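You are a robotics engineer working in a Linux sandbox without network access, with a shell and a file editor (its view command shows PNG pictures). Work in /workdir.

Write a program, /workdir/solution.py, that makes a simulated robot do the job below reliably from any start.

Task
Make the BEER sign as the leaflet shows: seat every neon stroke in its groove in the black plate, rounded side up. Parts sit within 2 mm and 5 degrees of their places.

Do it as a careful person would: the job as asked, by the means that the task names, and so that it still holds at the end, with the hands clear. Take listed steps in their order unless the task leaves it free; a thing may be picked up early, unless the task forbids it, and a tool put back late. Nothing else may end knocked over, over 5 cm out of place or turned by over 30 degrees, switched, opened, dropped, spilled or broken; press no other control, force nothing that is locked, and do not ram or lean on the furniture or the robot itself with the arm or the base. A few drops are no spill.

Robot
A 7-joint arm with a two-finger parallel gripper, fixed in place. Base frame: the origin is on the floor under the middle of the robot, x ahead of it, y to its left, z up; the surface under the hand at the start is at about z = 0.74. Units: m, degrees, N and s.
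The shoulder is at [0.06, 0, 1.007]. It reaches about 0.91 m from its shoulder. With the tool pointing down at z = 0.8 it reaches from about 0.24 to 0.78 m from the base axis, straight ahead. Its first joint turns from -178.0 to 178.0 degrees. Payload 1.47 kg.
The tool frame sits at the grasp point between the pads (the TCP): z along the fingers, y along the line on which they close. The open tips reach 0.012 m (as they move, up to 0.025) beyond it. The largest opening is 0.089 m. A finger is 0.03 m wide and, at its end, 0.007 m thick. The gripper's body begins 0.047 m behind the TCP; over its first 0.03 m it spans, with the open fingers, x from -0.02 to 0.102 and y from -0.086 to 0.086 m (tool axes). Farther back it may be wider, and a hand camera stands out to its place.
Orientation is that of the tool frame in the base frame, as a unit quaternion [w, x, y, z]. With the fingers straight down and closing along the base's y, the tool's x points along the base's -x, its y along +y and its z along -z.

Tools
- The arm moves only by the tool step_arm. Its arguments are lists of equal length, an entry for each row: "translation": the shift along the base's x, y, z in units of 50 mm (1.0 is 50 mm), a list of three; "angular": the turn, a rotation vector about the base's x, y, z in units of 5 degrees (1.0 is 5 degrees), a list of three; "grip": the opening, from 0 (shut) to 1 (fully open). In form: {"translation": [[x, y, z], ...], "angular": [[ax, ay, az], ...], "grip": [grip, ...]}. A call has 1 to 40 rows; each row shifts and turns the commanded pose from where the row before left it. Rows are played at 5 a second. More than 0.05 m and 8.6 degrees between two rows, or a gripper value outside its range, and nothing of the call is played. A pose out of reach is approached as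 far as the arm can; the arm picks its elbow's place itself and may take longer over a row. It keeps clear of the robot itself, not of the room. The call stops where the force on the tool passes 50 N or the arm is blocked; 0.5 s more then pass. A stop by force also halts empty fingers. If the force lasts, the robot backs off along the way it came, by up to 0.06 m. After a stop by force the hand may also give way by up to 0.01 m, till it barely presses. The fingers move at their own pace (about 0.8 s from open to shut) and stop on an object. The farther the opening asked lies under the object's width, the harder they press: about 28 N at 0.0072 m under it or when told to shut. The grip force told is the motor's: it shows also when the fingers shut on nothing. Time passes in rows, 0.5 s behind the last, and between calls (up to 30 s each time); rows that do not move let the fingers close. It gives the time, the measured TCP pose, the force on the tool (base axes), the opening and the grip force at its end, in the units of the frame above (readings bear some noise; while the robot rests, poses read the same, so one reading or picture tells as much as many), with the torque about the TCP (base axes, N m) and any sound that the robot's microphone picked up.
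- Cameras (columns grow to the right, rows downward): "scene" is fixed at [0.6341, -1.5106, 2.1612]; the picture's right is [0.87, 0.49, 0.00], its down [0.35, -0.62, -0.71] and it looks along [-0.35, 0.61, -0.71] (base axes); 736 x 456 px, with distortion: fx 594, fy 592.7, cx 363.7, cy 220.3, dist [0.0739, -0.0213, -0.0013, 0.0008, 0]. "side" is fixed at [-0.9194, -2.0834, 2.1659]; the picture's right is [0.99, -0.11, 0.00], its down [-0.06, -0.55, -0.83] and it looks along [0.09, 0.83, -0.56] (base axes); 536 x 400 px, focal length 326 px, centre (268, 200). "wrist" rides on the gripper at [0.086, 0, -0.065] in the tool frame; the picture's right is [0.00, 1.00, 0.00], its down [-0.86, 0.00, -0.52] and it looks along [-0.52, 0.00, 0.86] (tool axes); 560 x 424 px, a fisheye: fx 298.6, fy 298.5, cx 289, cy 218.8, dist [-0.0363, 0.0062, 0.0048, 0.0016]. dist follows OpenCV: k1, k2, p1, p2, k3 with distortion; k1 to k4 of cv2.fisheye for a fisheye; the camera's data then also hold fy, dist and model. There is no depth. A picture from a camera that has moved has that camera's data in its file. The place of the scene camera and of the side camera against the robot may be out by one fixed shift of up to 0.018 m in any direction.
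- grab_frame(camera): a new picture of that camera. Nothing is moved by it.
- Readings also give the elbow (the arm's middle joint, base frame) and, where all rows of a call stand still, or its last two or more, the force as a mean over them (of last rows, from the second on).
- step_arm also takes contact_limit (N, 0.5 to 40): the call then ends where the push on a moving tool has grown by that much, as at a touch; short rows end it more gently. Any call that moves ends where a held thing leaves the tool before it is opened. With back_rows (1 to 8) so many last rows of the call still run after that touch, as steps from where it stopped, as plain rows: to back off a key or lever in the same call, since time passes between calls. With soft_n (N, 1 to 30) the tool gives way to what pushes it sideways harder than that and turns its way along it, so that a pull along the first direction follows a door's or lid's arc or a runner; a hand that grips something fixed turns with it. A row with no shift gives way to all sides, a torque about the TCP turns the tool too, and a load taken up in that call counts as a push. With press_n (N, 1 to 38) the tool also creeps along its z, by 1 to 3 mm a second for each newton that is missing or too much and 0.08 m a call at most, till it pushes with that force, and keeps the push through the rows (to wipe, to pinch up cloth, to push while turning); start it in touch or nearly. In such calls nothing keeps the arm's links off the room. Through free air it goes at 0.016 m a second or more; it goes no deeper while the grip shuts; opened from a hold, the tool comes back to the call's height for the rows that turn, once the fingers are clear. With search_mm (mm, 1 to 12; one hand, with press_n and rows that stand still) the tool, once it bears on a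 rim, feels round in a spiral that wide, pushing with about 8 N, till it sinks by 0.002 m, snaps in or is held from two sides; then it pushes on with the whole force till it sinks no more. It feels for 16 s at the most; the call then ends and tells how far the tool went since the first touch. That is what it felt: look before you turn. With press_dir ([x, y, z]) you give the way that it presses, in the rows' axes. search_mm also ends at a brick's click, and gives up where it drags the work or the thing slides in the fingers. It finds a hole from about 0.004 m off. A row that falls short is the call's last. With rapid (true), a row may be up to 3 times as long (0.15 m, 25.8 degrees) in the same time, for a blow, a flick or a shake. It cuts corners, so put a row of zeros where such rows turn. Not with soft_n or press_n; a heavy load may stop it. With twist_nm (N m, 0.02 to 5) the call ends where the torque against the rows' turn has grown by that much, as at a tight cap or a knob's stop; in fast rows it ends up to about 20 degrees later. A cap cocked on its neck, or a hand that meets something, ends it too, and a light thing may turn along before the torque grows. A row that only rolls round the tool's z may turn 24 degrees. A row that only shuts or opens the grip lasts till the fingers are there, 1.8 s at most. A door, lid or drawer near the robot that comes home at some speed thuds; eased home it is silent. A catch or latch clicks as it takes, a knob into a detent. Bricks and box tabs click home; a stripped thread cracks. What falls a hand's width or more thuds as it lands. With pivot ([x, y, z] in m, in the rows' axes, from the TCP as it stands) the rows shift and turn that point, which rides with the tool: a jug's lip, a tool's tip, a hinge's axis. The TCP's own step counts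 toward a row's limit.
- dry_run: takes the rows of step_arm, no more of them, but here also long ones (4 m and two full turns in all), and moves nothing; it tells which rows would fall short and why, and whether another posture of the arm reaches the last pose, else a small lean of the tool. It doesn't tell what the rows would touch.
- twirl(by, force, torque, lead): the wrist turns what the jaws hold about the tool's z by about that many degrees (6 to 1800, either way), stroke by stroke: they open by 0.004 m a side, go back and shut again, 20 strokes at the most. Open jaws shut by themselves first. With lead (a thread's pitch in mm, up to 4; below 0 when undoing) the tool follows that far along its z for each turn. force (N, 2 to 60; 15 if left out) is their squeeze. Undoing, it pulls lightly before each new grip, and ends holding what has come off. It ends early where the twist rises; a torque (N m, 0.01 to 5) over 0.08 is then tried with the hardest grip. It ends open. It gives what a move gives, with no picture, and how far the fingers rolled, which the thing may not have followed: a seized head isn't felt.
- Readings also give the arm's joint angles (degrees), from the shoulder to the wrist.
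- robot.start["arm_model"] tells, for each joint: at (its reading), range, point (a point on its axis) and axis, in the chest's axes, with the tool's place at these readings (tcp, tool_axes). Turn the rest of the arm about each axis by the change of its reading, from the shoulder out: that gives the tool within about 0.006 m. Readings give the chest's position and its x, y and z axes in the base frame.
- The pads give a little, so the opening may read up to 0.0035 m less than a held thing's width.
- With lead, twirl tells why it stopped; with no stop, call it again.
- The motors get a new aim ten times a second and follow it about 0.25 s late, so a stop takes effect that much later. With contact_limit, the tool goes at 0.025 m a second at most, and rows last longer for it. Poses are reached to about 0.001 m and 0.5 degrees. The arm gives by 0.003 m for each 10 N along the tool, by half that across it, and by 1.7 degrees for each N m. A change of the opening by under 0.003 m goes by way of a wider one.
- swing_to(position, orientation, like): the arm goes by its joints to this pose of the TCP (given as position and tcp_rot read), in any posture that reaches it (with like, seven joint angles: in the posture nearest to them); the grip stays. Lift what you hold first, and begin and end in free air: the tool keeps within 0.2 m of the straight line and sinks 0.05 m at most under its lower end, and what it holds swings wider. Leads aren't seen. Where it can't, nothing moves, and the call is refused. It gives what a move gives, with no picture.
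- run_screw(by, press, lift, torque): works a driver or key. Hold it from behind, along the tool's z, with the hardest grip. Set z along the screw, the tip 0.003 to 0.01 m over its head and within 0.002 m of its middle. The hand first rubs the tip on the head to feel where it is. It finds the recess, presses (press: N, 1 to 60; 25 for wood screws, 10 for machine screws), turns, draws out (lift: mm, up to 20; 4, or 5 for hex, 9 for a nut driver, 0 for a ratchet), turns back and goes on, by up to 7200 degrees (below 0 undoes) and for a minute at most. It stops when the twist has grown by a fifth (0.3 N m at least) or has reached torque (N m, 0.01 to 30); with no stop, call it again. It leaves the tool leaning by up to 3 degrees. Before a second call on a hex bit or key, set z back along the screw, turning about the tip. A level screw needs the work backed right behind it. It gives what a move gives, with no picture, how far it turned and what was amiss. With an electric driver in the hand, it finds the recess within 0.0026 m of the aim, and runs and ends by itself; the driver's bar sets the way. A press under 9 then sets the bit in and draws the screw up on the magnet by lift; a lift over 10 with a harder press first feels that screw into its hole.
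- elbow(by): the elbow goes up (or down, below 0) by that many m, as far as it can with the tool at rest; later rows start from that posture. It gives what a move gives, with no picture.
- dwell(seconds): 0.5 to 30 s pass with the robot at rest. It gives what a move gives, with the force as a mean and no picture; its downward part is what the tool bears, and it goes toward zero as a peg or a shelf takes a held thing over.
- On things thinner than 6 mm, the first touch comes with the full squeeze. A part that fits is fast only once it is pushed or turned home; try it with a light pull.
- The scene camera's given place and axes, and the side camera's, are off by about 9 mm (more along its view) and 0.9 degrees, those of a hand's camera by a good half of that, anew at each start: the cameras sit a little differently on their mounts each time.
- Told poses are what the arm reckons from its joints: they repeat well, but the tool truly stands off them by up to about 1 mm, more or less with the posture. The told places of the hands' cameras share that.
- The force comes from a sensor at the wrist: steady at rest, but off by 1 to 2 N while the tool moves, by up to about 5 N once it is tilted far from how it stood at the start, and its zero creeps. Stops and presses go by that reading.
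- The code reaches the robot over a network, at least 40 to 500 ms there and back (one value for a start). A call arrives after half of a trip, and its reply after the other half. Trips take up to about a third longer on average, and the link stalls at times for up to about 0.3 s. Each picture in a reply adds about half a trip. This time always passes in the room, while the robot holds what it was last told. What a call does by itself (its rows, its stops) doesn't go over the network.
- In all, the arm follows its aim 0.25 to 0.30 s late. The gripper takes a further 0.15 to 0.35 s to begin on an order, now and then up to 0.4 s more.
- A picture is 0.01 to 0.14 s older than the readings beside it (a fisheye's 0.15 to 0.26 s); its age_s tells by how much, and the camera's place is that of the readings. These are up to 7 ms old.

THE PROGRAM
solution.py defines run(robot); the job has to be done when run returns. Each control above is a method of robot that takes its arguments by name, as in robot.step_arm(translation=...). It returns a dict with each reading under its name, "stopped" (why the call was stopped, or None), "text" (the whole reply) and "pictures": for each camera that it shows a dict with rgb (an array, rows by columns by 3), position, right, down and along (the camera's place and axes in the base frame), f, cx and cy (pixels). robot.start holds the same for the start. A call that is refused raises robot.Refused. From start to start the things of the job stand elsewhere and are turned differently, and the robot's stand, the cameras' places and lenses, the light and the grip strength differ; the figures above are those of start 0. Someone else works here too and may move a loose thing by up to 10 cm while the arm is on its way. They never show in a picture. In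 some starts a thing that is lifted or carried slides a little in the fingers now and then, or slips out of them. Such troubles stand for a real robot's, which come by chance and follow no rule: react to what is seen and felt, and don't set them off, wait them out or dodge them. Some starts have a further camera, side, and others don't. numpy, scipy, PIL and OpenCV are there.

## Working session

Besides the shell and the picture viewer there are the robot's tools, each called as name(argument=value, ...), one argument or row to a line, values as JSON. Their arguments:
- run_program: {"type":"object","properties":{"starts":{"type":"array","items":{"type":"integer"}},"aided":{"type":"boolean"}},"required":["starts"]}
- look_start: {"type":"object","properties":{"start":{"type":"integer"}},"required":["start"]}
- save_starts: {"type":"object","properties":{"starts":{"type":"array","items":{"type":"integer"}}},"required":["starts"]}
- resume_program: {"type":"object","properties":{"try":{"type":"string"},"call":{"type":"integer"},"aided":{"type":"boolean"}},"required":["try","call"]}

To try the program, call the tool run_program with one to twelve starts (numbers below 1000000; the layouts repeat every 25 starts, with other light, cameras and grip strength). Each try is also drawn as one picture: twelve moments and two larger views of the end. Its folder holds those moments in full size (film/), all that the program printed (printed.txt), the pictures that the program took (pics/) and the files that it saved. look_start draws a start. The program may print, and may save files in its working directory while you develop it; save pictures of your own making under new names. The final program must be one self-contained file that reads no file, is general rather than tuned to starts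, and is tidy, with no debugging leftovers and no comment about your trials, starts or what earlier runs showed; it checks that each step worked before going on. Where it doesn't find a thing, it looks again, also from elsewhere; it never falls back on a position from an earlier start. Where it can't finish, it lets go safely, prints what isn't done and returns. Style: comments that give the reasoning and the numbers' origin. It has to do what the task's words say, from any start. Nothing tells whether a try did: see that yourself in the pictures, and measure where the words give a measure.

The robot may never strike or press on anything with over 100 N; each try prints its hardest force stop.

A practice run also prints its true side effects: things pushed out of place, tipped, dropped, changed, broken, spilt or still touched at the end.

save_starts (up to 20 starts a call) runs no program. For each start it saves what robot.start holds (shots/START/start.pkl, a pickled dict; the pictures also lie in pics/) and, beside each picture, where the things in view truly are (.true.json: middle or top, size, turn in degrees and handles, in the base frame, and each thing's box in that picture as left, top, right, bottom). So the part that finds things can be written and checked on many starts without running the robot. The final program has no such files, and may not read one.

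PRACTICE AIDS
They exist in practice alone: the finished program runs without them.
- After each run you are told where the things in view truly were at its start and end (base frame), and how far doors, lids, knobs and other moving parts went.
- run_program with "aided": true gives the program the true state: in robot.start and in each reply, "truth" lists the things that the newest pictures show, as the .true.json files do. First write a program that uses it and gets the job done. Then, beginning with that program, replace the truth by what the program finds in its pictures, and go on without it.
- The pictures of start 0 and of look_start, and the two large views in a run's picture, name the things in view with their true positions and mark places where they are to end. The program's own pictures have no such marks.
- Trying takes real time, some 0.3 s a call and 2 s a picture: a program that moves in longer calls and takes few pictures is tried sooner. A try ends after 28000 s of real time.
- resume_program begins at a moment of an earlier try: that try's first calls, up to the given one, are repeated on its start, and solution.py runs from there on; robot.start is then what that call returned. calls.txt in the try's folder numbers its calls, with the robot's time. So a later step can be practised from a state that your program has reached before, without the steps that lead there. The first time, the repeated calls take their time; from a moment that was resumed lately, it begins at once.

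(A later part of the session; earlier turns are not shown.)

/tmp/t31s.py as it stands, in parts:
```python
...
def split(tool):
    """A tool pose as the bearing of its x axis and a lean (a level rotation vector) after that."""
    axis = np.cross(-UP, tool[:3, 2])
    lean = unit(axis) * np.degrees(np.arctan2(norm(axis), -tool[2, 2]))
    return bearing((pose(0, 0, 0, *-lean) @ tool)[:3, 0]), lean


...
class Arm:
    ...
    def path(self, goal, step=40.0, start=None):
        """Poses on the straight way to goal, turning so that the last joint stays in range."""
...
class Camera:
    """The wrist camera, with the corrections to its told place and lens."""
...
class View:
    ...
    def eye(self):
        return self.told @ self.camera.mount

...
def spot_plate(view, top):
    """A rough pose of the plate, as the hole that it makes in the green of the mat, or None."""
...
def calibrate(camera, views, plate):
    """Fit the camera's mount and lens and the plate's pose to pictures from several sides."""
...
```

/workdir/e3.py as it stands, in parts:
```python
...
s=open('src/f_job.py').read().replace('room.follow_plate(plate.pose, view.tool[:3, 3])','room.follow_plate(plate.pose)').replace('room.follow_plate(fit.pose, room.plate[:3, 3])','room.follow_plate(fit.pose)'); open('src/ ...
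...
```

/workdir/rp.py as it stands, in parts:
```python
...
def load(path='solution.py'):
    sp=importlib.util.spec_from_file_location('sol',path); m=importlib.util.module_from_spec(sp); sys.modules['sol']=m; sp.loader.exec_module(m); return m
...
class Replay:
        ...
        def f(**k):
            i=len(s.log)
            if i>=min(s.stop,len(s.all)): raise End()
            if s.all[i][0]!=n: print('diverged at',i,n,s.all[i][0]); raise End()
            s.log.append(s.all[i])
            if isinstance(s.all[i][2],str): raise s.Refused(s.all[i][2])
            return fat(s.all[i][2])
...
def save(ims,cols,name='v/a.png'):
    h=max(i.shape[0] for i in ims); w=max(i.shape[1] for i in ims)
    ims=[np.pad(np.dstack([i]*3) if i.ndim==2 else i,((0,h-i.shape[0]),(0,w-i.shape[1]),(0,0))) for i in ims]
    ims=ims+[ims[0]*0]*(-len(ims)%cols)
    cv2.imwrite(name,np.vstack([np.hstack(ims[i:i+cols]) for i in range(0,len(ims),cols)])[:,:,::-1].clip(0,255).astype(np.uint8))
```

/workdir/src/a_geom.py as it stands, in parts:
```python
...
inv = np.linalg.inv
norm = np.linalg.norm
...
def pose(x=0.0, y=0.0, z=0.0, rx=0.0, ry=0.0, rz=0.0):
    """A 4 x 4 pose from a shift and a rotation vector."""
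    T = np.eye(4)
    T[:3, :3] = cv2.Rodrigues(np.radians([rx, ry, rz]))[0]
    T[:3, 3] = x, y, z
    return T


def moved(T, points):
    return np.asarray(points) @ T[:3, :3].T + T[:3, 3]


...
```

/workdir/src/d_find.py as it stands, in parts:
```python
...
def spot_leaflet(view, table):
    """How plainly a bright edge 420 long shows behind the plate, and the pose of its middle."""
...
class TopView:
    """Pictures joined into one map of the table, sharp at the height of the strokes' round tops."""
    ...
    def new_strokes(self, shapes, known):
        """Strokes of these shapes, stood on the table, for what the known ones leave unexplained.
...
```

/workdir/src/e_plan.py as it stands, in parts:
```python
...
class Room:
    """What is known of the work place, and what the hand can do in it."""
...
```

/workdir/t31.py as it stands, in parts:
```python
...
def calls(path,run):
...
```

```bash
cd /workdir; cat src/dev.py; cat t32.py; head -c 1500 runs/035_start19/calls.txt; ls runs/035_start19/pics | head -5; ls runs/035_start19/pics | wc -l; cat runs/035_start19/pics/$(ls runs/035_start19/pics | grep json | sed -n 5p)
```

```text
# ---- development recorder ----
import pickle as _pk, traceback as _tb
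_run = run
class _Rec:
    def __init__(s, r):
        s.r = r; s.Refused = r.Refused; s.start = r.start; s.log = [('start', {}, s.slim(r.start))]
    def slim(s, x):
        x = dict(x); x['pictures'] = {c: {**p, 'rgb': cv2.imencode('.png', p['rgb'])[1]} for c, p in x.get('pictures', {}).items() if c == 'wrist'}
        return x
    def __getattr__(s, n):
        def f(**k):
            try: x = getattr(s.r, n)(**k)
            except s.Refused as e:
                s.log.append((n, k, str(e))); print('REFUSED', n, e); raise
            s.log.append((n, k, s.slim(x)))
            extra = [l for l in x['text'].split('\n') if l.split(':')[0] not in ('t','position','tcp_rot','ft_force','mean force','wrist_torque','grip_width','grasp_force','joint angles','elbow',"joints allow a turn about the tool's z of",'chest position','chest axes','taken') and 'changed by as much as was asked' not in l]
            if extra: print('   [%d]' % (len(s.log) - 1), ' | '.join(extra))
            return x
        return f
def run(robot):
    global _R
    _R = r = _Rec(robot)
    np.set_printoptions(precision=2, suppress=True, linewidth=200)
    try: _run(r)
    except Exception: print('[9999] !! CRASH', _tb.format_exc().replace('\n', '\n[9999] !! '))
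    finally:
        _pk.dump(r.log, open('rec.pkl', 'wb')); _pk.dump(_N, open('notes.pkl', 'wb')); print('\n' * 2500)
def dbg(*a):
    print('[%d]' % (len(_R.log) - 1), *[round(float(x), 2) if isinstance(x, (float, np.floating)) else x for x in a])
def six(T): return np.r_[T[:3, 3], rotvec(T)]
_N = []
def note(k, v): _N.append((len(_R.log) - 1, k, _pk.loads(_pk.dumps(v))))
def keep(job):
    r = job.room; f = lambda s: (s.shape.name, s.pose, s.support)
    note('state', (r.plate, r.table, r.leaflet, r.reels, [f(s) for s in r.loose], {g.name: f(s) for g, s in r.seated.items()},
                   job.camera.mount, job.camera.lens, job.camera.turns[:20], job.camera.shifts[:20]))
def restore(job, st):
    def f(x):
        s = Stroke([h for h in SHAPES if h.name == x[0]][0], x[1]); s.support = x[2]; s.inspected = x[2] < 1; return s
    r = job.room = Room(st[0]); r.table, r.leaflet, r.reels = st[1:4]; r.loose = [f(x) for x in st[4]]
    r.seated = {g: f(st[5][g.name]) for g in GROOVES if g.name in st[5]}
    c = job.camera; c.mount, c.lens, c.turns, c.shifts = st[6:]; job.surveys = 1
    note('cal', (r.plate, c.mount, c.lens, None))
def truth(stroke):
    for l in _R.log[::-1]:
        if l[0] == 'grab_frame':
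            t = [t for t in l[2].get('truth', []) if stroke.shape.name in t['name']]
            t = min(t, key=lambda t: norm(1000 * np.array(t['centre']) - stroke.middle), default=None)
            return t and ('true', t['centre'], t['yaw'], t['tilt'])
def peek(job, stroke):
    if 'truth' in _R.start:
        job.camera.look(); s = Stroke(stroke.shape, pose(*job.arm.tool[:3, 3] - 25 * UP)); t = truth(s)
        dbg(' peek', t and (job.room.off_plate(1000 * np.array(t[1])), t[1][2], t[3]))
from rp import *
run=sys.argv[1]; S=load(f'runs/{run}/solution.py'); r=Replay(run); S._R=r; cv2.imwrite=lambda *a:None
old=S.fit_stroke
def f(views,stroke,room):
    T=S.inv(room.table); print(len(views),S.moved(T,stroke.middle),room.others(stroke)(stroke.core),room.headroom(stroke.core))
    F=S.Fit
    def G(*a,**k):
        x=F(*a,**k); c=S.Stroke(stroke.shape,x.pose).core; n[0]+=1
        if n[0]<10: print(S.six(T@x.pose),round(x.support,2),len(x.points),room.headroom(c))
        return x
    S.Fit=G; n=[0]; save([v.picture["rgb"] for v in views],3)
    return old(views,stroke,room)
S.fit_stroke=f
try: S._run(r)
except (End,Exception) as e: print('ended',len(r.log),e)
1 4.0 s swing_to
2 6.8 s step_arm
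3 7.0 s grab_frame
4 9.2 s step_arm
5 9.4 s grab_frame
6 13.6 s step_arm
7 13.8 s grab_frame
8 16.0 s step_arm
9 16.2 s grab_frame
10 23.9 s step_arm
11 24.1 s grab_frame
12 26.3 s step_arm
13 26.5 s grab_frame
14 29.5 s step_arm
15 29.7 s grab_frame
16 32.4 s step_arm
17 34.4 s step_arm
18 35.4 s step_arm
19 37.4 s step_arm
20 39.0 s step_arm
21 39.9 s step_arm
22 44.1 s step_arm
23 44.2 s grab_frame
24 46.5 s step_arm
25 46.7 s grab_frame
26 49.7 s step_arm
27 49.9 s grab_frame
28 52.3 s step_arm
29 52.5 s grab_frame
30 55.1 s step_arm
31 55.3 s grab_frame
32 58.4 s step_arm
33 59.9 s swing_to
34 62.4 s step_arm
35 62.6 s grab_frame
36 65.2 s step_arm
37 65.4 s grab_frame
38 67.8 s step_arm
39 68.0 s grab_frame
40 70.5 s step_arm
41 70.7 s grab_frame
42 73.3 s step_arm
43 73.5 s grab_frame
44 75.9 s step_arm
45 76.1 s grab_frame
46 90.5 s step_arm
47 90.7 s grab_frame
48 91.8 s step_arm
49 94.3 s step_arm
50 95.8 s step_arm
51 97.3 s step_arm
52 100.9 s step_arm
53 101.1 s grab_frame
54 102.2 s step_arm
55 104.1 s step_arm
56 105.5 s step_arm
57 105.7 s grab_frame
58 106.7 s step_arm
59 108.5 s step_arm
60 109.6 s step_arm
61 110.9 s step_arm
62 112.2 s step_arm
63 113.5 s step_arm
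64 114.8 s step_arm
65 116.1 s step_arm
66 117.7 s step_arm
67 119.7 s step_arm
68 120.6 s step_arm
69 122.3 s step_arm
70 124.8 s step_arm
71 125.7 s step_arm
72 129.3 s step_arm
73 129.5 s grab_frame
74 130.5 s step_arm
75 133.1 s step_arm
76 134.6 s step_arm
7000_scene.json
000_scene.png
000_side.json
000_side.png
000_wrist.json
410
{"position": [0.4784, -0.0311, 0.8923], "right": [-0.0763, -0.9971, 0.0032], "down": [-0.8551, 0.0671, 0.5141], "along": [-0.5128, 0.0365, -0.8577], "f": 298.6, "cx": 289.0, "cy": 218.8, "fy": 298.5, "dist": [-0.0363, 0.0062, 0.0048, 0.0016], "model": "fisheye", "age_s": 0.21}
```

View /workdir/runs/035_start19/film.png

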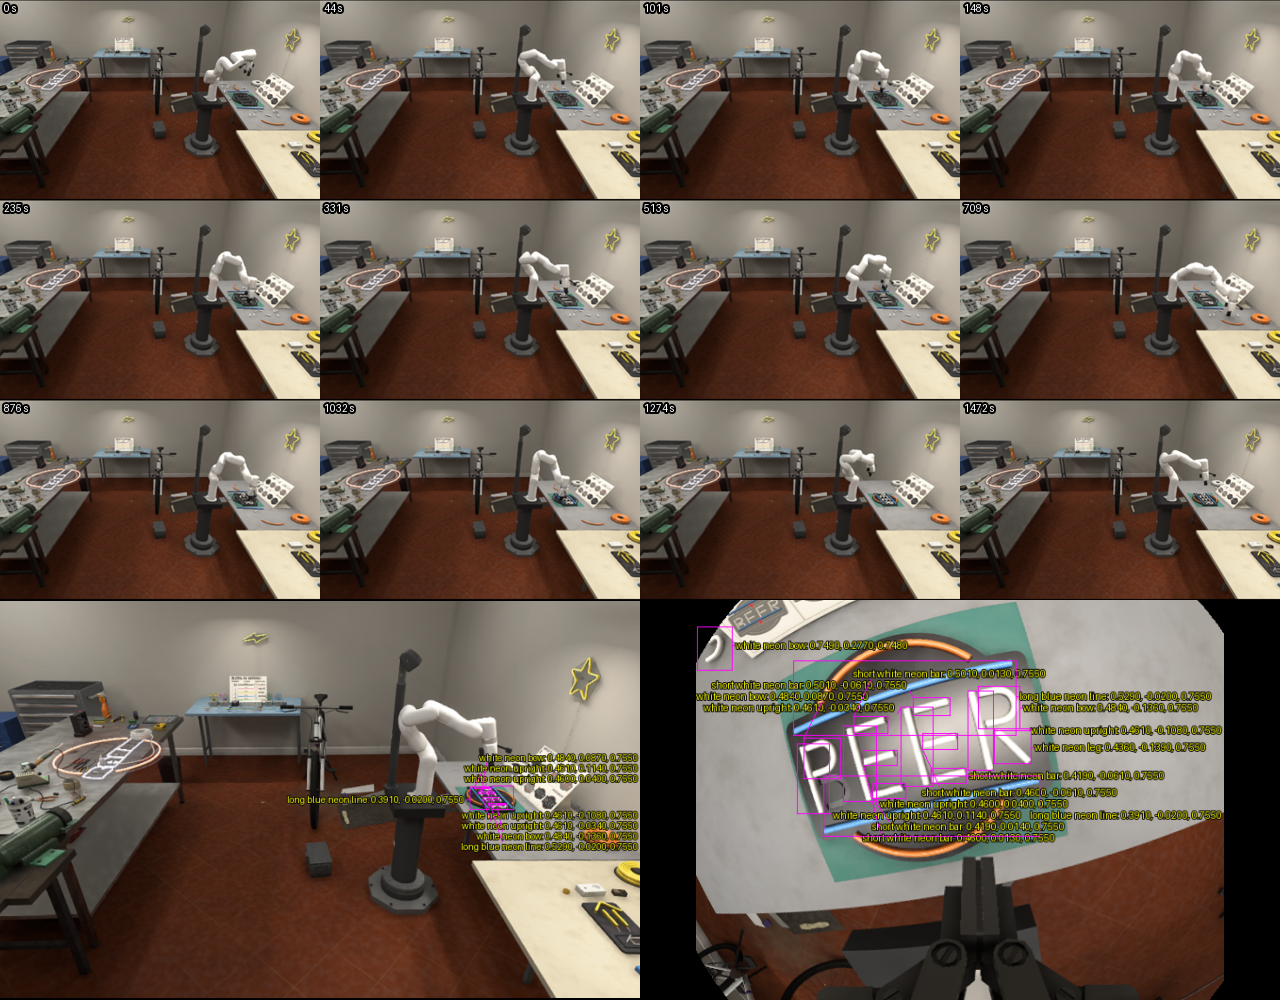

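View /workdir/runs/035_start22/film.png

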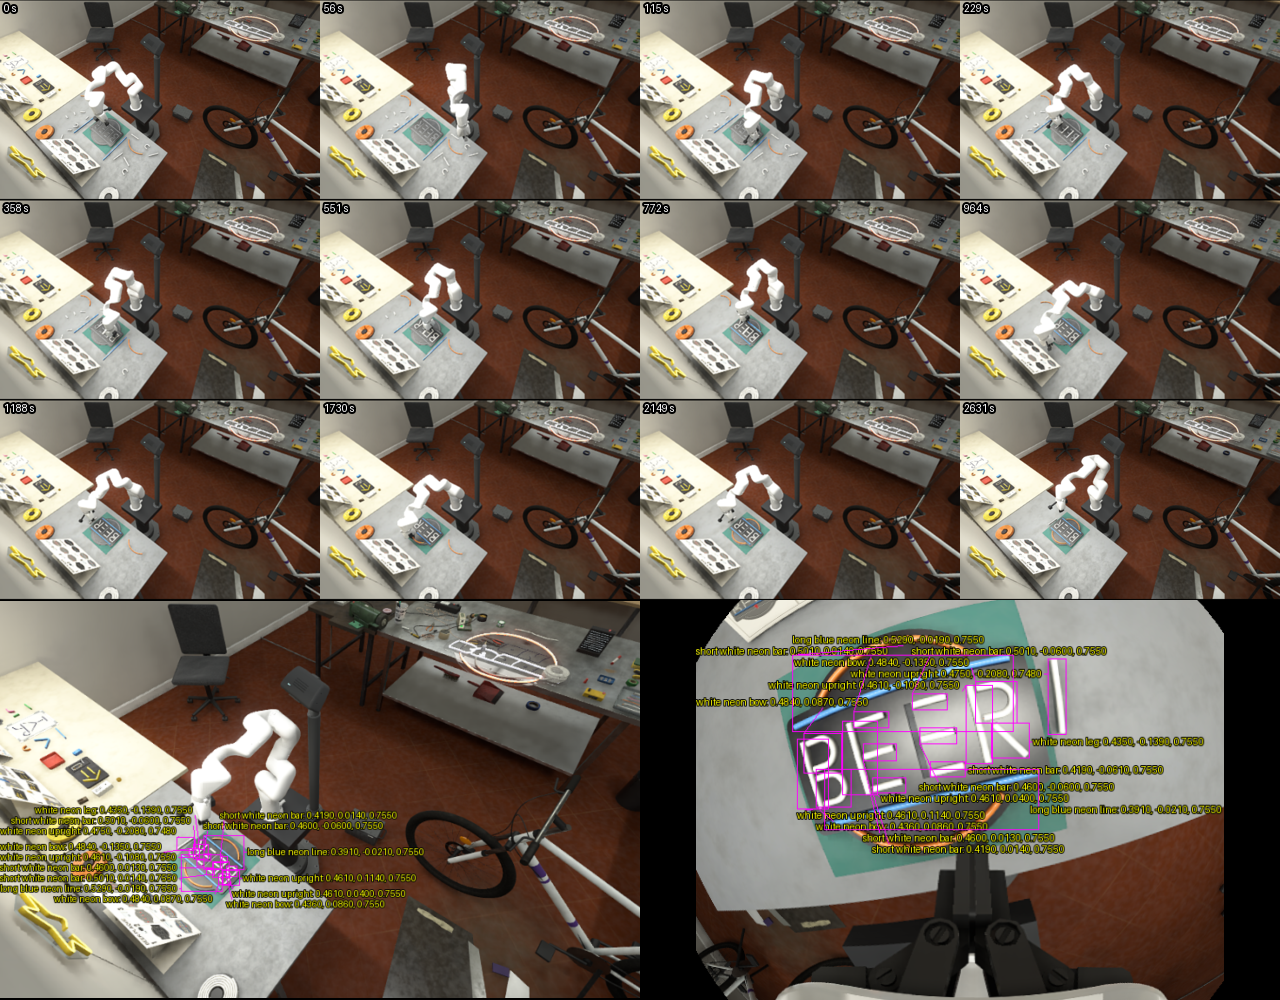

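```bash
cd /workdir && cp -r src src_v5 && cp solution.py sol_v5.py && cat rp.py show.py mk.sh mkx.py; ls runs/035_start19/pics | grep png | tr '\n' ' ' | head -c 600; nproc
```

```text
"""offline replay helpers"""
import pickle,cv2,numpy as np,sys,importlib.util
np.set_printoptions(precision=2,suppress=True,linewidth=200)
def load(path='solution.py'):
    sp=importlib.util.spec_from_file_location('sol',path); m=importlib.util.module_from_spec(sp); sys.modules['sol']=m; sp.loader.exec_module(m); return m
def fat(x):
    x=dict(x); x['pictures']={c:{**p,'rgb':cv2.imdecode(p['rgb'],1)} for c,p in x.get('pictures',{}).items()}; return x
class End(BaseException): pass
class Replay:
    class Refused(Exception): pass
    def __init__(s,d,stop=None):
        s.all=pickle.load(open(f'runs/{d}/rec.pkl','rb')); s.start=fat(s.all[0][2]); s.log=s.all[:1]; s.stop=stop or len(s.all)
    def __getattr__(s,n):
        def f(**k):
            i=len(s.log)
            if i>=min(s.stop,len(s.all)): raise End()
            if s.all[i][0]!=n: print('diverged at',i,n,s.all[i][0]); raise End()
            s.log.append(s.all[i])
            if isinstance(s.all[i][2],str): raise s.Refused(s.all[i][2])
            return fat(s.all[i][2])
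        return f
class Rec:
    """calibrated access to the pictures of a run"""
    def __init__(s,S,d,ncal=7):
        import os
        s.S=S; s.r=Replay(d); S._R=s.r; s.arm=S.Arm(s.r); s.cam=S.Camera(s.arm); s.ids=[i for i,l in enumerate(s.r.all) if l[0]=='grab_frame']
        s.notes=pickle.load(open(f'runs/{d}/notes.pkl','rb')) if os.path.exists(f'runs/{d}/notes.pkl') else [(0,'cal',pickle.load(open(f'runs/{d}/cal.pkl','rb')))]
        s.plate,s.cam.mount,s.cam.lens,old=[n[2] for n in s.notes if n[1]=='cal'][-1]
        vs=[s.view(i) for i in s.ids[:9]]
        s.fix=S.pose(*np.median(s.cam.shifts,0)) if old is not None else np.eye(4); s.plate=s.fix@s.plate
    def drawn(s,i,zoom=1,crop=None):
        S=s.S; v=s.view(i); im=cv2.resize(np.asarray(v.picture['rgb']),None,fx=zoom,fy=zoom,interpolation=cv2.INTER_CUBIC)
        for j,k,x in s.notes:
            if (j==i and k in('fit','plate')) or (k=='fit3' and 0<=j-i<=5):
                m,T=(S.plate_edges,x) if k=='plate' else (S.EDGES[[h for h in S.SHAPES if h.name==x[0]][0]],x[1])
                q=v.project(S.moved(T,m((S.inv(T)@v.eye)[:3,3])[0]))
                for a,b in ((q+.5)*zoom-.5).round().astype(int): cv2.circle(im,(a,b),int(zoom>2),(255,0,0) if k!='plate' else (0,255,0),-1)
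        if crop: im=im[int(crop[1]*zoom):int(crop[3]*zoom),int(crop[0]*zoom):int(crop[2]*zoom)].copy()
        cv2.putText(im,str(i),(5,15),0,.5,(255,255,0)); return im
    def view(s,i):
        j=i
        while s.r.all[j][0] in('grab_frame','dry_run') or isinstance(s.r.all[j][2],str): j-=1
        s.arm.read(s.r.all[j][2]); s.r.log=s.r.all[:i]; return s.cam.look()
def save(ims,cols,name='v/a.png'):
    h=max(i.shape[0] for i in ims); w=max(i.shape[1] for i in ims)
    ims=[np.pad(np.dstack([i]*3) if i.ndim==2 else i,((0,h-i.shape[0]),(0,w-i.shape[1]),(0,0))) for i in ims]
    ims=ims+[ims[0]*0]*(-len(ims)%cols)
    cv2.imwrite(name,np.vstack([np.hstack(ims[i:i+cols]) for i in range(0,len(ims),cols)])[:,:,::-1].clip(0,255).astype(np.uint8))
from rp import *
# show.py run cols zoom crop|- ids...
S=load(); R=Rec(S,sys.argv[1]); crop=None if sys.argv[4]=='-' else eval(sys.argv[4])
save([R.drawn(R.ids[int(i)] if int(i)<0 else int(i),float(sys.argv[3]),crop) for i in sys.argv[5:]],int(sys.argv[2]))
#!/bin/bash
# development build
cat src/a_geom.py src/b_arm.py src/c_view.py src/d_find.py src/e_plan.py src/f_job.py "$@" src/dev.py > solution.py
"""mkx.py RUN CALL [tail]: a build that goes on from a moment of an earlier try"""
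import sys,pickle,subprocess,base64
st=[n for n in pickle.load(open(f'runs/{sys.argv[1]}/notes.pkl','rb')) if n[1]=='state' and n[0]<=int(sys.argv[2])][-1]
print('state at call',st[0])
open('/tmp/x.py','w').write(f'''
import base64 as _b64
Job.find_plate = lambda self: restore(self, _pk.loads(_b64.b64decode({base64.b64encode(pickle.dumps(st[2]))!r})))
'''+(open(sys.argv[3]).read() if len(sys.argv)>3 else ''))
subprocess.run(['./mk.sh','/tmp/x.py'])
000_scene.png 000_side.png 000_wrist.png 004_wrist.png 006_wrist.png 009_wrist.png 011_wrist.png 014_wrist.png 016_wrist.png 019_wrist.png 029_wrist.png 031_wrist.png 034_wrist.png 036_wrist.png 039_wrist.png 044_wrist.png 046_wrist.png 049_wrist.png 051_wrist.png 054_wrist.png 056_wrist.png 059_wrist.png 067_wrist.png 071_wrist.png 091_wrist.png 098_wrist.png 102_wrist.png 122_wrist.png 129_wrist.png 134_wrist.png 151_wrist.png 158_wrist.png 162_wrist.png 179_wrist.png 187_wrist.png 191_wrist.png 207_wrist.png 217_wrist.png 220_wrist.png 222_wrist.png 224_wrist.png 226_wrist.png 228_wrist.png2
```

```bash
cd /workdir && cat > off.py <<'E'
"""offline access to a clean run's pictures"""
from rp import *
import glob,json,os
class Off:
    def __init__(s,S,run):
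        s.S=S; fs=sorted(glob.glob(f'runs/{run}/pics/*_wrist.png'),key=lambda f:int(os.path.basename(f).split('_')[0]))[1:]
        L=[l.split() for l in open(f'runs/{run}/calls.txt') if l[0].isdigit()]
        s.L=L; s.ids=[int(l[0]) for l in L if l[3]=='grab_frame']; s.f=dict(zip(s.ids,fs)); print(len(s.ids),len(fs))
        s.t={int(l[0]):float(l[1]) for l in L}
        s.arm=type('A',(),{})(); s.cam=S.Camera(s.arm)
        S.dbg=S.note=lambda *a:None
        views=[s.view(i) for i in s.ids[:7]]
        plate=S.spot_plate(views[0],752.)
        s.plate,sup=S.calibrate(s.cam,views,plate); print('cal',sup,s.plate[:3,3])
        s.room=S.Room(s.plate)
        sc,l=S.spot_leaflet(s.view(s.ids[8]),s.room.table); s.room.leaflet=l; print('leaflet',sc,S.moved(S.inv(s.room.table),l[:3,3]))
    def pic(s,i):
        p=json.load(open(s.f[i][:-3]+'json')); p['rgb']=cv2.imread(s.f[i])[:,:,::-1].copy(); return p
    def tool(s,i):
        S=s.S; p=json.load(open(s.f[i][:-3]+'json')); T=S.pose(*1000*np.array(p['position']))
        T[:3,:3]=S.Rotation.from_matrix(np.c_[p['right'],p['down'],p['along']]).as_matrix()
        a=np.radians(31.0); C=np.eye(4); C[:3,:3]=np.c_[[0,1,0],[-np.cos(a),0,-np.sin(a)],[-np.sin(a),0,np.cos(a)]]; C[:3,3]=S.NOMINAL_CAMERA
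        return T@S.inv(C)
    def view(s,i,opening=0):
        s.arm.tool=s.tool(i); s.arm.opening=opening; return s.cam.view(s.pic(i))
    def listing(s,a=0,b=9999):
        S=s.S
        for i in s.ids:
            if a<=i<=b:
                T=S.inv(s.room.table)@s.tool(i); y,l=S.split(T); print(i,s.t[i],T[:3,3].round().astype(int),round(y),round(S.norm(l)),end=' | ')
        print()
    def sheet(s,ids,cols,zoom=1,crop=None):
        ims=[]
        for i in ids:
            im=s.pic(i)['rgb']
            if crop: im=im[crop[1]:crop[3],crop[0]:crop[2]]
            im=cv2.resize(im,None,fx=zoom,fy=zoom,interpolation=cv2.INTER_CUBIC if zoom>1 else cv2.INTER_AREA); cv2.putText(im,str(i),(5,15),0,.5,(255,0,0),2); ims.append(im)
        save(ims,cols)
E
cat > t40.py <<'E'
from off import *
S=load('sol_v5.py'); O=Off(S,'035_start19'); O.listing(20,330)
E
python3 t40.py; grep -v 'step_arm$\|grab_frame$\|swing_to$' runs/035_start20/calls.txt | head; cat runs/035_start20/printed.txt
```

```text
202 202
cal 0.8995978726164223 [459.09 -18.84 751.99]
leaflet 33.42394 [  2.87 220.04   0.  ]
23 44.2 [ -2 -66 227] 87 15 | 25 46.7 [ -2 104 235] 88 15 | 27 49.9 [-217  138  235] 110 15 | 29 52.5 [-430  146  235] 127 15 | 31 55.3 [-415 -119  235] 145 15 | 35 62.6 [-202 -136  236] 124 15 | 37 65.4 [  -2 -135  244] 86 5 | 39 68.0 [ 198 -131  235] 51 15 | 41 70.7 [ 414 -116  235] 33 15 | 43 73.5 [428 149 235] 51 15 | 45 76.1 [214 139 235] 66 15 | 47 90.7 [-356  -87   77] 147 0 | 53 101.1 [-134    1   61] 90 0 | 57 105.7 [-144    1   43] 90 0 | 73 129.5 [-372 -162   76] 167 0 | 79 141.0 [-60   1  62] 90 0 | 83 145.4 [-70   0  43] 90 0 | 100 170.7 [-208 -181   76] 157 0 | 106 181.4 [14  1 63] 90 0 | 110 186.0 [ 5  1 44] 90 0 | 125 208.8 [-471 -122   76] 80 0 | 131 222.3 [89  0 62] 90 0 | 135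 226.9 [80  1 43] 90 0 | 150 249.0 [293 209  75] 33 0 | 157 268.6 [-113   23   62] -180 0 | 161 273.0 [-108   16   42] -180 0 | 176 294.7 [-280  127   77] 168 22 | 185 311.7 [ -3 -67 227] 87 15 | 187 314.7 [ -3 104 235] 88 15 | 189 317.7 [-176  136  235] 106 15 | 191 320.3 [-388  144  235] 124 15 | 193 323.1 [-372 -121  235] 142 15 | 195 325.8 [-163 -139  235] 119 15 | 197 328.6 [  40 -134  243] 77 5 | 199 331.4 [ 239 -128  235] 46 15 | 201 334.0 [ 457 -114  235] 31 15 | 203 336.9 [471 151 235] 48 15 | 205 339.5 [254 141 235] 63 15 | 207 346.8 [-282   74  120] 36 20 | 209 351.2 [-250   36  108] 126 5 | 211 355.7 [-277   78  121] -144 20 | 213 370.0 [-394  268   85] 153 25 | 215 371.8 [-389  282   86] 162 25 | 217 376.1 [-478  225   86] 82 25 | 219 391.4 [-196  -30  120] 27 20 | 221 395.8 [-170  -73  109] 117 5 | 223 400.2 [-192  -26  121] -153 21 | 225 414.4 [-244   60   76] 127 22 | 229 420.2 [ -3 -66 228] 87 15 | 231 423.1 [ -3 104 235] 88 15 | 233 426.6 [-258  139  235] 114 15 | 235 429.2 [-472  148  235] 129 15 | 237 432.1 [-458 -116  236] 147 15 | 239 434.7 [-243 -132  235] 130 15 | 241 437.3 [ -43 -135  243] 95 5 | 243 440.2 [ 158 -135  236] 56 15 | 245 442.8 [ 371 -118  236] 36 15 | 249 451.1 [385 147 236] 53 15 | 251 453.8 [173 137 236] 70 15 | 253 460.8 [-327  125  122] 29 20 | 255 465.2 [-299   83  109] 119 5 | 257 469.6 [-322  129  122] -151 20 | 259 476.5 [-320  120   71] 119 0 | 278 509.1 [-272   95   71] 89 0 | 288 525.8 [-272   95   71] 88 0 | 298 542.8 [-272   95   71] 89 0 | 308 559.5 [-272   95   71] 89 0 | 318 576.0 [-272   94   71] 89 0 | 328 592.7 [-273   95   70] 89 0 | 
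All 18 strokes are seated.
```

```bash
cd /workdir && cat > t41.py <<'E'
from off import *
S=load('sol_v5.py'); O=Off(S,'035_start19')
O.listing(330,480)
ims=[]
for ids in ([23,25,27,29,31,35,37,39,41,43,45],range(185,206,2),[229,231,233,235,237,239,241,243,245,249,251]):
    top=S.TopView([O.view(i) for i in ids],O.room)
    print([S.moved(S.inv(O.room.table),r) for r in top.reels])
    im=top.rgb.copy(); im[~top.valid]*=0.6
    for m,st in top.new_strokes([S.BOW],[]):
        p=S.moved(S.inv(O.room.table),st.middle)
        if m>0.2: print(round(m,2),p)
    ims.append(im[::-1][:,:700])
    ims.append(top.masks['white'][::-1][:,:700]*255)
save(ims,2)
E
python3 t41.py
```

```text
202 202
cal 0.8995978726164223 [459.09 -18.84 751.99]
leaflet 33.42394 [  2.87 220.04   0.  ]
338 609.4 [-273   95   71] 88 1 | 348 626.8 [-272   95   71] 89 1 | 358 643.3 [-272   95   71] 89 0 | 368 661.4 [-272   95   75] 89 0 | 374 673.5 [109  23  60] 0 0 | 378 678.0 [115  16  42] 0 0 | 396 703.8 [366  91  76] 68 0 | 402 714.6 [119 -24  62] 124 0 | 406 719.0 [112 -30  43] 124 0 | 418 737.0 [269  56  77] 44 0 | 424 749.0 [-30  41  61] 180 0 | 428 753.3 [-30  51  43] -180 0 | 440 775.1 [361 -93  75] -12 0 | 446 788.6 [-30   1  60] 180 0 | 450 793.4 [-29  10  44] -180 0 | 462 815.1 [368 186  77] 0 0 | 468 828.6 [-29 -41  60] 180 0 | 472 832.9 [-30 -50  41] 180 0 | 
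[array([-301.67,  270.33,   12.  ]), array([-445.25,  345.55,   12.  ]), array([437.39, 352.21,  12.  ])]
0.99 [-317.  117.    8.]
1.04 [285. 204.   8.]
[array([-301.5 ,  270.25,   12.  ]), array([434.96, 352.57,  12.  ])]
1.01 [-280.   76.    8.]
0.8 [-105.   24.    8.]
0.45 [-467.  307.    8.]
[array([-300.,  270.,   12.]), array([-441.92,  344.91,   12.  ]), array([425., 354.,  12.])]
1.01 [-325.  127.    8.]
0.95 [-105.   23.    8.]
```

View /workdir/v/a.png

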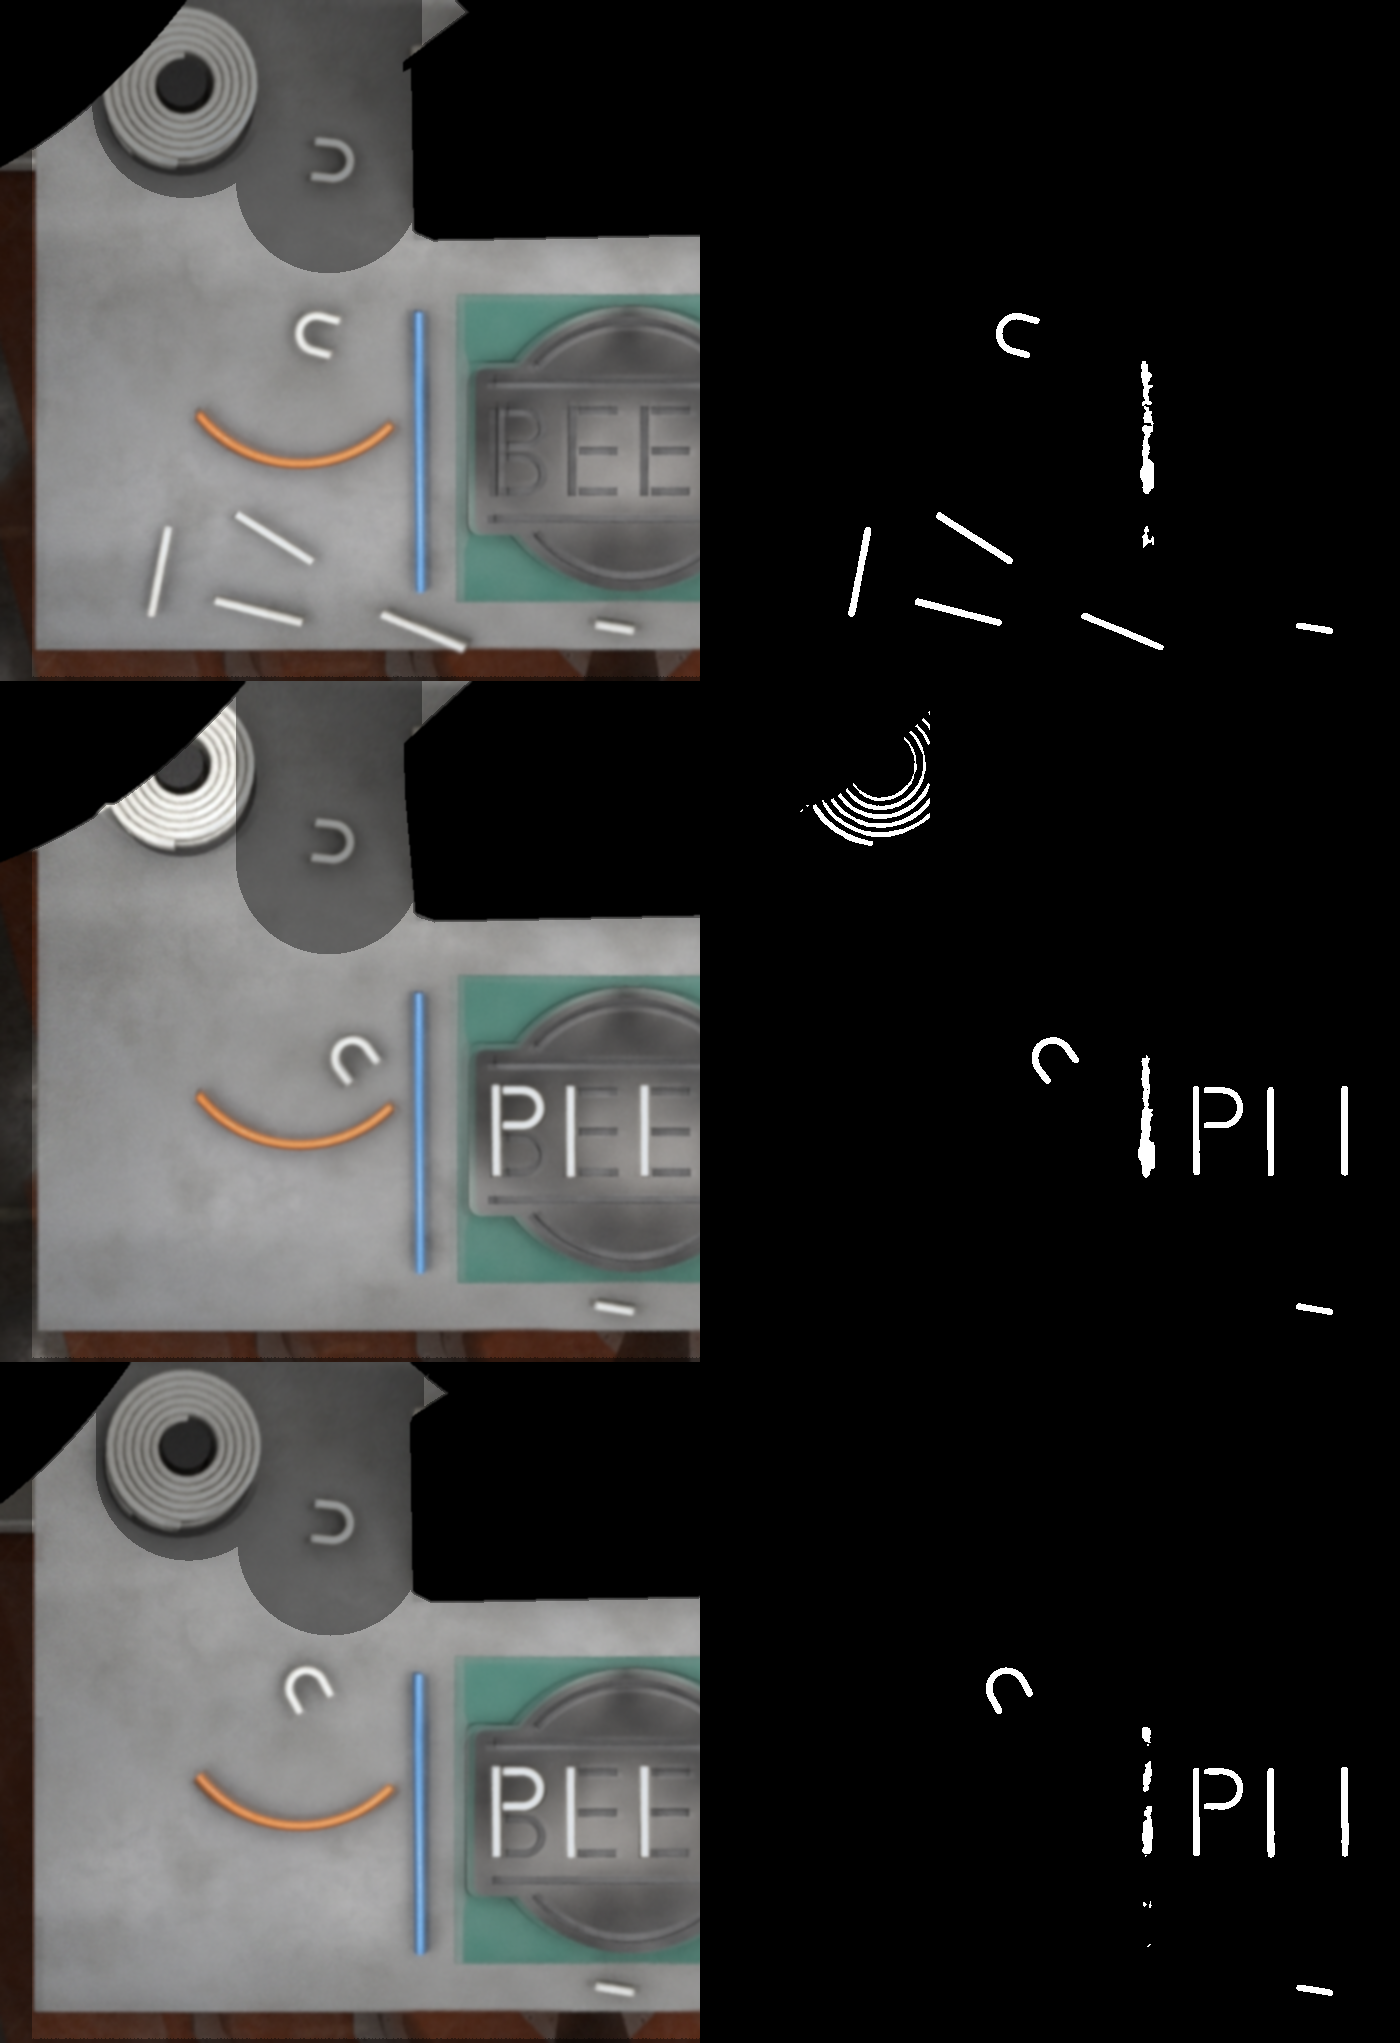

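```bash
cd /workdir && cat > t42.py <<'E'
from off import *
S=load('sol_v5.py'); O=Off(S,'035_start22')
O.listing(440,1100)
E
python3 t42.py
```

```text
205 205
cal 0.8905503895451118 [461.22 -18.48 751.32]
leaflet 38.159866 [ -9.53 251.74   0.  ]
446 761.6 [224 115  77] 88 0 | 452 772.5 [ 50 -69  68] 0 1 | 456 777.3 [ 51 -78  44] 0 0 | 473 804.5 [ 468 -143   77] -4 0 | 482 820.0 [ -2 -68 228] 87 15 | 484 822.8 [ -2 103 236] 88 15 | 486 825.5 [-176  136  236] 107 15 | 488 828.2 [-388  145  236] 124 15 | 490 831.0 [-373 -121  236] 142 15 | 492 833.7 [-162 -138  235] 119 15 | 494 836.5 [  40 -134  244] 78 5 | 496 839.2 [ 239 -128  236] 47 15 | 498 841.9 [ 458 -114  236] 31 15 | 500 844.8 [470 151 236] 48 15 | 502 847.4 [254 141 236] 63 15 | 504 852.6 [  9 -67  91] 85 15 | 509 863.5 [  1  -1 121] 7 20 | 511 868.0 [ 10 -51 109] 96 5 | 513 872.4 [  8  -2 121] -173 20 | 516 885.2 [ 397 -110  137] -77 20 | 518 889.6 [ 349 -111  130] 13 5 | 520 894.1 [393 -93 139] 103 20 | 522 914.7 [  5 -11  78] 95 40 | 532 936.6 [ -9 156 115] 66 10 | 534 940.6 [ 41 148 105] 147 5 | 536 944.7 [  3 178 116] -132 20 | 538 957.1 [-14 182  73] 155 0 | 561 1031.0 [168   0  85] 90 0 | 565 1036.6 [ -3 -67 228] 87 15 | 567 1039.3 [ -3 104 236] 88 15 | 569 1042.6 [-258  138  236] 114 15 | 571 1045.3 [-472  148  236] 130 15 | 573 1048.1 [-458 -116  236] 147 15 | 575 1050.8 [-242 -131  236] 130 15 | 577 1053.4 [ -42 -135  244] 96 5 | 579 1056.2 [ 159 -135  237] 56 15 | 581 1058.9 [ 371 -118  237] 36 15 | 583 1061.8 [385 147 235] 54 14 | 585 1064.4 [172 137 235] 70 15 | 587 1071.3 [163   3 120] 0 20 | 589 1075.7 [166 -46 108] 90 5 | 591 1080.4 [170   3 120] -180 20 | 593 1093.3 [168   7  83] 89 1 | 603 1112.4 [196   9 118] 0 20 | 605 1116.8 [198 -41 105] 89 5 | 607 1121.3 [201   8 118] 179 20 | 609 1127.9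 [196   9  77] 89 0 | 626 1186.9 [196   8  76] 89 0 | 636 1233.5 [196   8  77] 88 0 | 646 1280.2 [195   8  77] 88 0 | 656 1327.3 [194   7  76] 88 0 | 666 1373.7 [194   9  77] 88 0 | 676 1420.3 [194   9  77] 88 0 | 686 1467.4 [193  10  77] 88 0 | 696 1513.8 [192   9  77] 87 0 | 706 1562.5 [ 419 -110   77] 23 0 | 712 1575.8 [-22 125  66] -170 0 | 721 1590.7 [ -4 -66 227] 88 15 | 723 1593.4 [ -4 104 236] 88 15 | 725 1596.4 [-218  137  236] 110 15 | 727 1599.0 [-430  147  236] 127 15 | 729 1602.0 [-416 -118  236] 145 15 | 731 1604.6 [-203 -136  236] 125 15 | 733 1607.4 [  -1 -135  243] 87 5 | 735 1610.1 [ 198 -131  236] 51 15 | 737 1612.8 [ 414 -116  236] 33 15 | 739 1615.7 [427 149 236] 50 15 | 741 1618.3 [213 138 236] 66 15 | 743 1623.6 [ 64  59 138] 59 20 | 745 1627.7 [ 94  21 130] 140 5 | 747 1631.7 [ 52  44 138] -140 20 | 750 1644.6 [ 64  49 102] -36 11 | 759 1660.5 [ -4 -67 227] 88 15 | 761 1663.2 [ -2 103 236] 88 15 | 763 1666.0 [-176  136  236] 106 15 | 765 1668.7 [-387  144  235] 124 15 | 767 1671.5 [-372 -122  236] 142 15 | 769 1674.2 [-162 -139  236] 119 15 | 771 1677.0 [  40 -134  243] 78 5 | 773 1679.7 [ 239 -128  235] 46 15 | 775 1682.4 [ 457 -114  236] 31 15 | 777 1685.2 [470 151 236] 48 14 | 779 1687.9 [255 140 235] 63 15 | 781 1693.9 [ 30 103 138] 80 20 | 783 1697.8 [ 70  73 129] 152 5 | 785 1701.6 [ 22  87 138] -135 20 | 787 1713.2 [ 44 115  93] -18 10 | 793 1721.7 [ 21 126  66] -10 0 | 797 1726.8 [ 33 133  46] -16 0 | 809 1742.9 [ 35 132  46] -16 1 | 819 1756.8 [ 34 132  46] -14 1 | 833 1784.7 [ -4 -67 228] 87 15 | 835 1787.5 [ -3 104 237] 88 14 | 837 1790.7 [-258  139  237] 114 15 | 839 1793.4 [-473  148  236] 130 15 | 841 1796.2 [-459 -117  236] 147 15 | 843 1798.9 [-243 -131  236] 130 15 | 845 1801.6 [ -43 -135  244] 96 5 | 847 1804.5 [ 158 -135  236] 56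 15 | 849 1807.1 [ 371 -118  235] 36 15 | 851 1809.9 [385 147 236] 53 15 | 853 1812.6 [173 137 235] 71 15 | 855 1820.8 [118 188 139] -62 20 | 857 1824.7 [ 68 190 131] 8 5 | 859 1828.4 [110 183 138] 78 10 | 861 1844.2 [-364  -24   77] -169 0 | 867 1855.8 [-34 123  65] -164 0 | 871 1860.8 [-38 133  45] -162 0 | 887 1887.7 [108 211  76] 171 0 | 893 1901.0 [   8 -127   67] 4 0 | 897 1906.0 [   8 -136   44] 4 0 | 914 1934.2 [-70 -66 248] 99 15 | 916 1936.5 [ 64 -65 248] 76 15 | 918 1939.5 [ -3 -67 228] 87 15 | 920 1942.3 [ -2 103 236] 88 15 | 922 1945.6 [-217  138  236] 110 15 | 924 1948.3 [-430  146  236] 127 15 | 926 1951.1 [-416 -118  235] 145 15 | 928 1953.8 [-202 -135  236] 125 15 | 930 1956.6 [  -1 -135  243] 86 5 | 932 1959.3 [ 198 -132  236] 51 15 | 934 1962.0 [ 414 -116  236] 33 15 | 936 1964.8 [427 149 236] 51 15 | 938 1967.5 [213 138 236] 67 15 | 940 1972.7 [192   9  77] 87 0 | 950 2019.4 [191  10  77] 87 0 | 960 2066.1 [191  11  76] 87 0 | 970 2112.8 [192  12  77] 86 1 | 980 2159.5 [190  12  77] 86 0 | 990 2206.0 [191  12  77] 85 0 | 1000 2252.7 [190  12  77] 85 0 | 1010 2300.0 [190  12  77] 85 0 | 1020 2346.4 [190  13  77] 84 0 | 1030 2393.1 [190  14  77] 84 0 | 1040 2439.7 [190  14  77] 84 0 | 1050 2486.3 [189  15  76] 84 0 | 1060 2533.1 [188  15  77] 83 1 | 1070 2579.8 [188  15  77] 83 0 | 1080 2628.6 [-70 -66 248] 99 14 | 1082 2630.8 [ 64 -65 248] 76 15 | 
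```

```bash
cd /workdir && cat > t42.py <<'E'
from off import *
S=load('sol_v5.py'); O=Off(S,'035_start22')
O.sheet([456,482,504,509,511,513,522,538,561],3,1,(30,0,530,400))
E
python3 t42.py; sed -n '500,565p' runs/035_start22/calls.txt | tr '\n' ';'
```

```text
205 205
cal 0.8905503895451118 [461.22 -18.48 751.32]
leaflet 38.159866 [ -9.53 251.74   0.  ]
500 844.8 s grab_frame;501 847.2 s step_arm;502 847.4 s grab_frame;503 852.4 s step_arm;504 852.6 s grab_frame;505 854.6 s step_arm;506 857.4 s step_arm;507 858.4 s step_arm;508 863.3 s step_arm;509 863.5 s grab_frame;510 867.8 s step_arm;511 868.0 s grab_frame;512 872.2 s step_arm;513 872.4 s grab_frame;514 883.6 s step_arm;515 885.0 s step_arm;516 885.2 s grab_frame;517 889.4 s step_arm;518 889.6 s grab_frame;519 893.9 s step_arm;520 894.1 s grab_frame;521 914.5 s step_arm;522 914.7 s grab_frame;523 915.8 s step_arm;524 918.4 s step_arm;525 920.1 s step_arm;526 921.5 s step_arm;527 925.0 s step_arm;528 929.3 s step_arm;529 930.7 s step_arm;530 932.0 s step_arm;531 936.4 s step_arm;532 936.6 s grab_frame;533 940.4 s step_arm;534 940.6 s grab_frame;535 944.5 s step_arm;536 944.7 s grab_frame;537 957.0 s step_arm;538 957.1 s grab_frame;539 958.2 s step_arm;540 960.8 s step_arm;541 962.1 s step_arm;542 963.7 s step_arm;543 967.3 s step_arm;544 970.3 s step_arm;545 972.0 s step_arm;546 976.2 s step_arm;547 977.6 s step_arm;548 1008.9 s step_arm;549 1010.3 s step_arm;550 1014.3 s step_arm;551 1015.7 s step_arm;552 1017.0 s step_arm;553 1018.4 s step_arm;554 1021.3 s step_arm;555 1022.8 s step_arm;556 1024.6 s step_arm;557 1026.2 s step_arm;558 1027.5 s step_arm;559 1028.9 s step_arm;560 1030.8 s step_arm;561 1031.0 s grab_frame;562 1032.6 s step_arm;563 1034.0 s step_arm;564 1036.4 s step_arm;565 1036.6 s grab_frame;
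```

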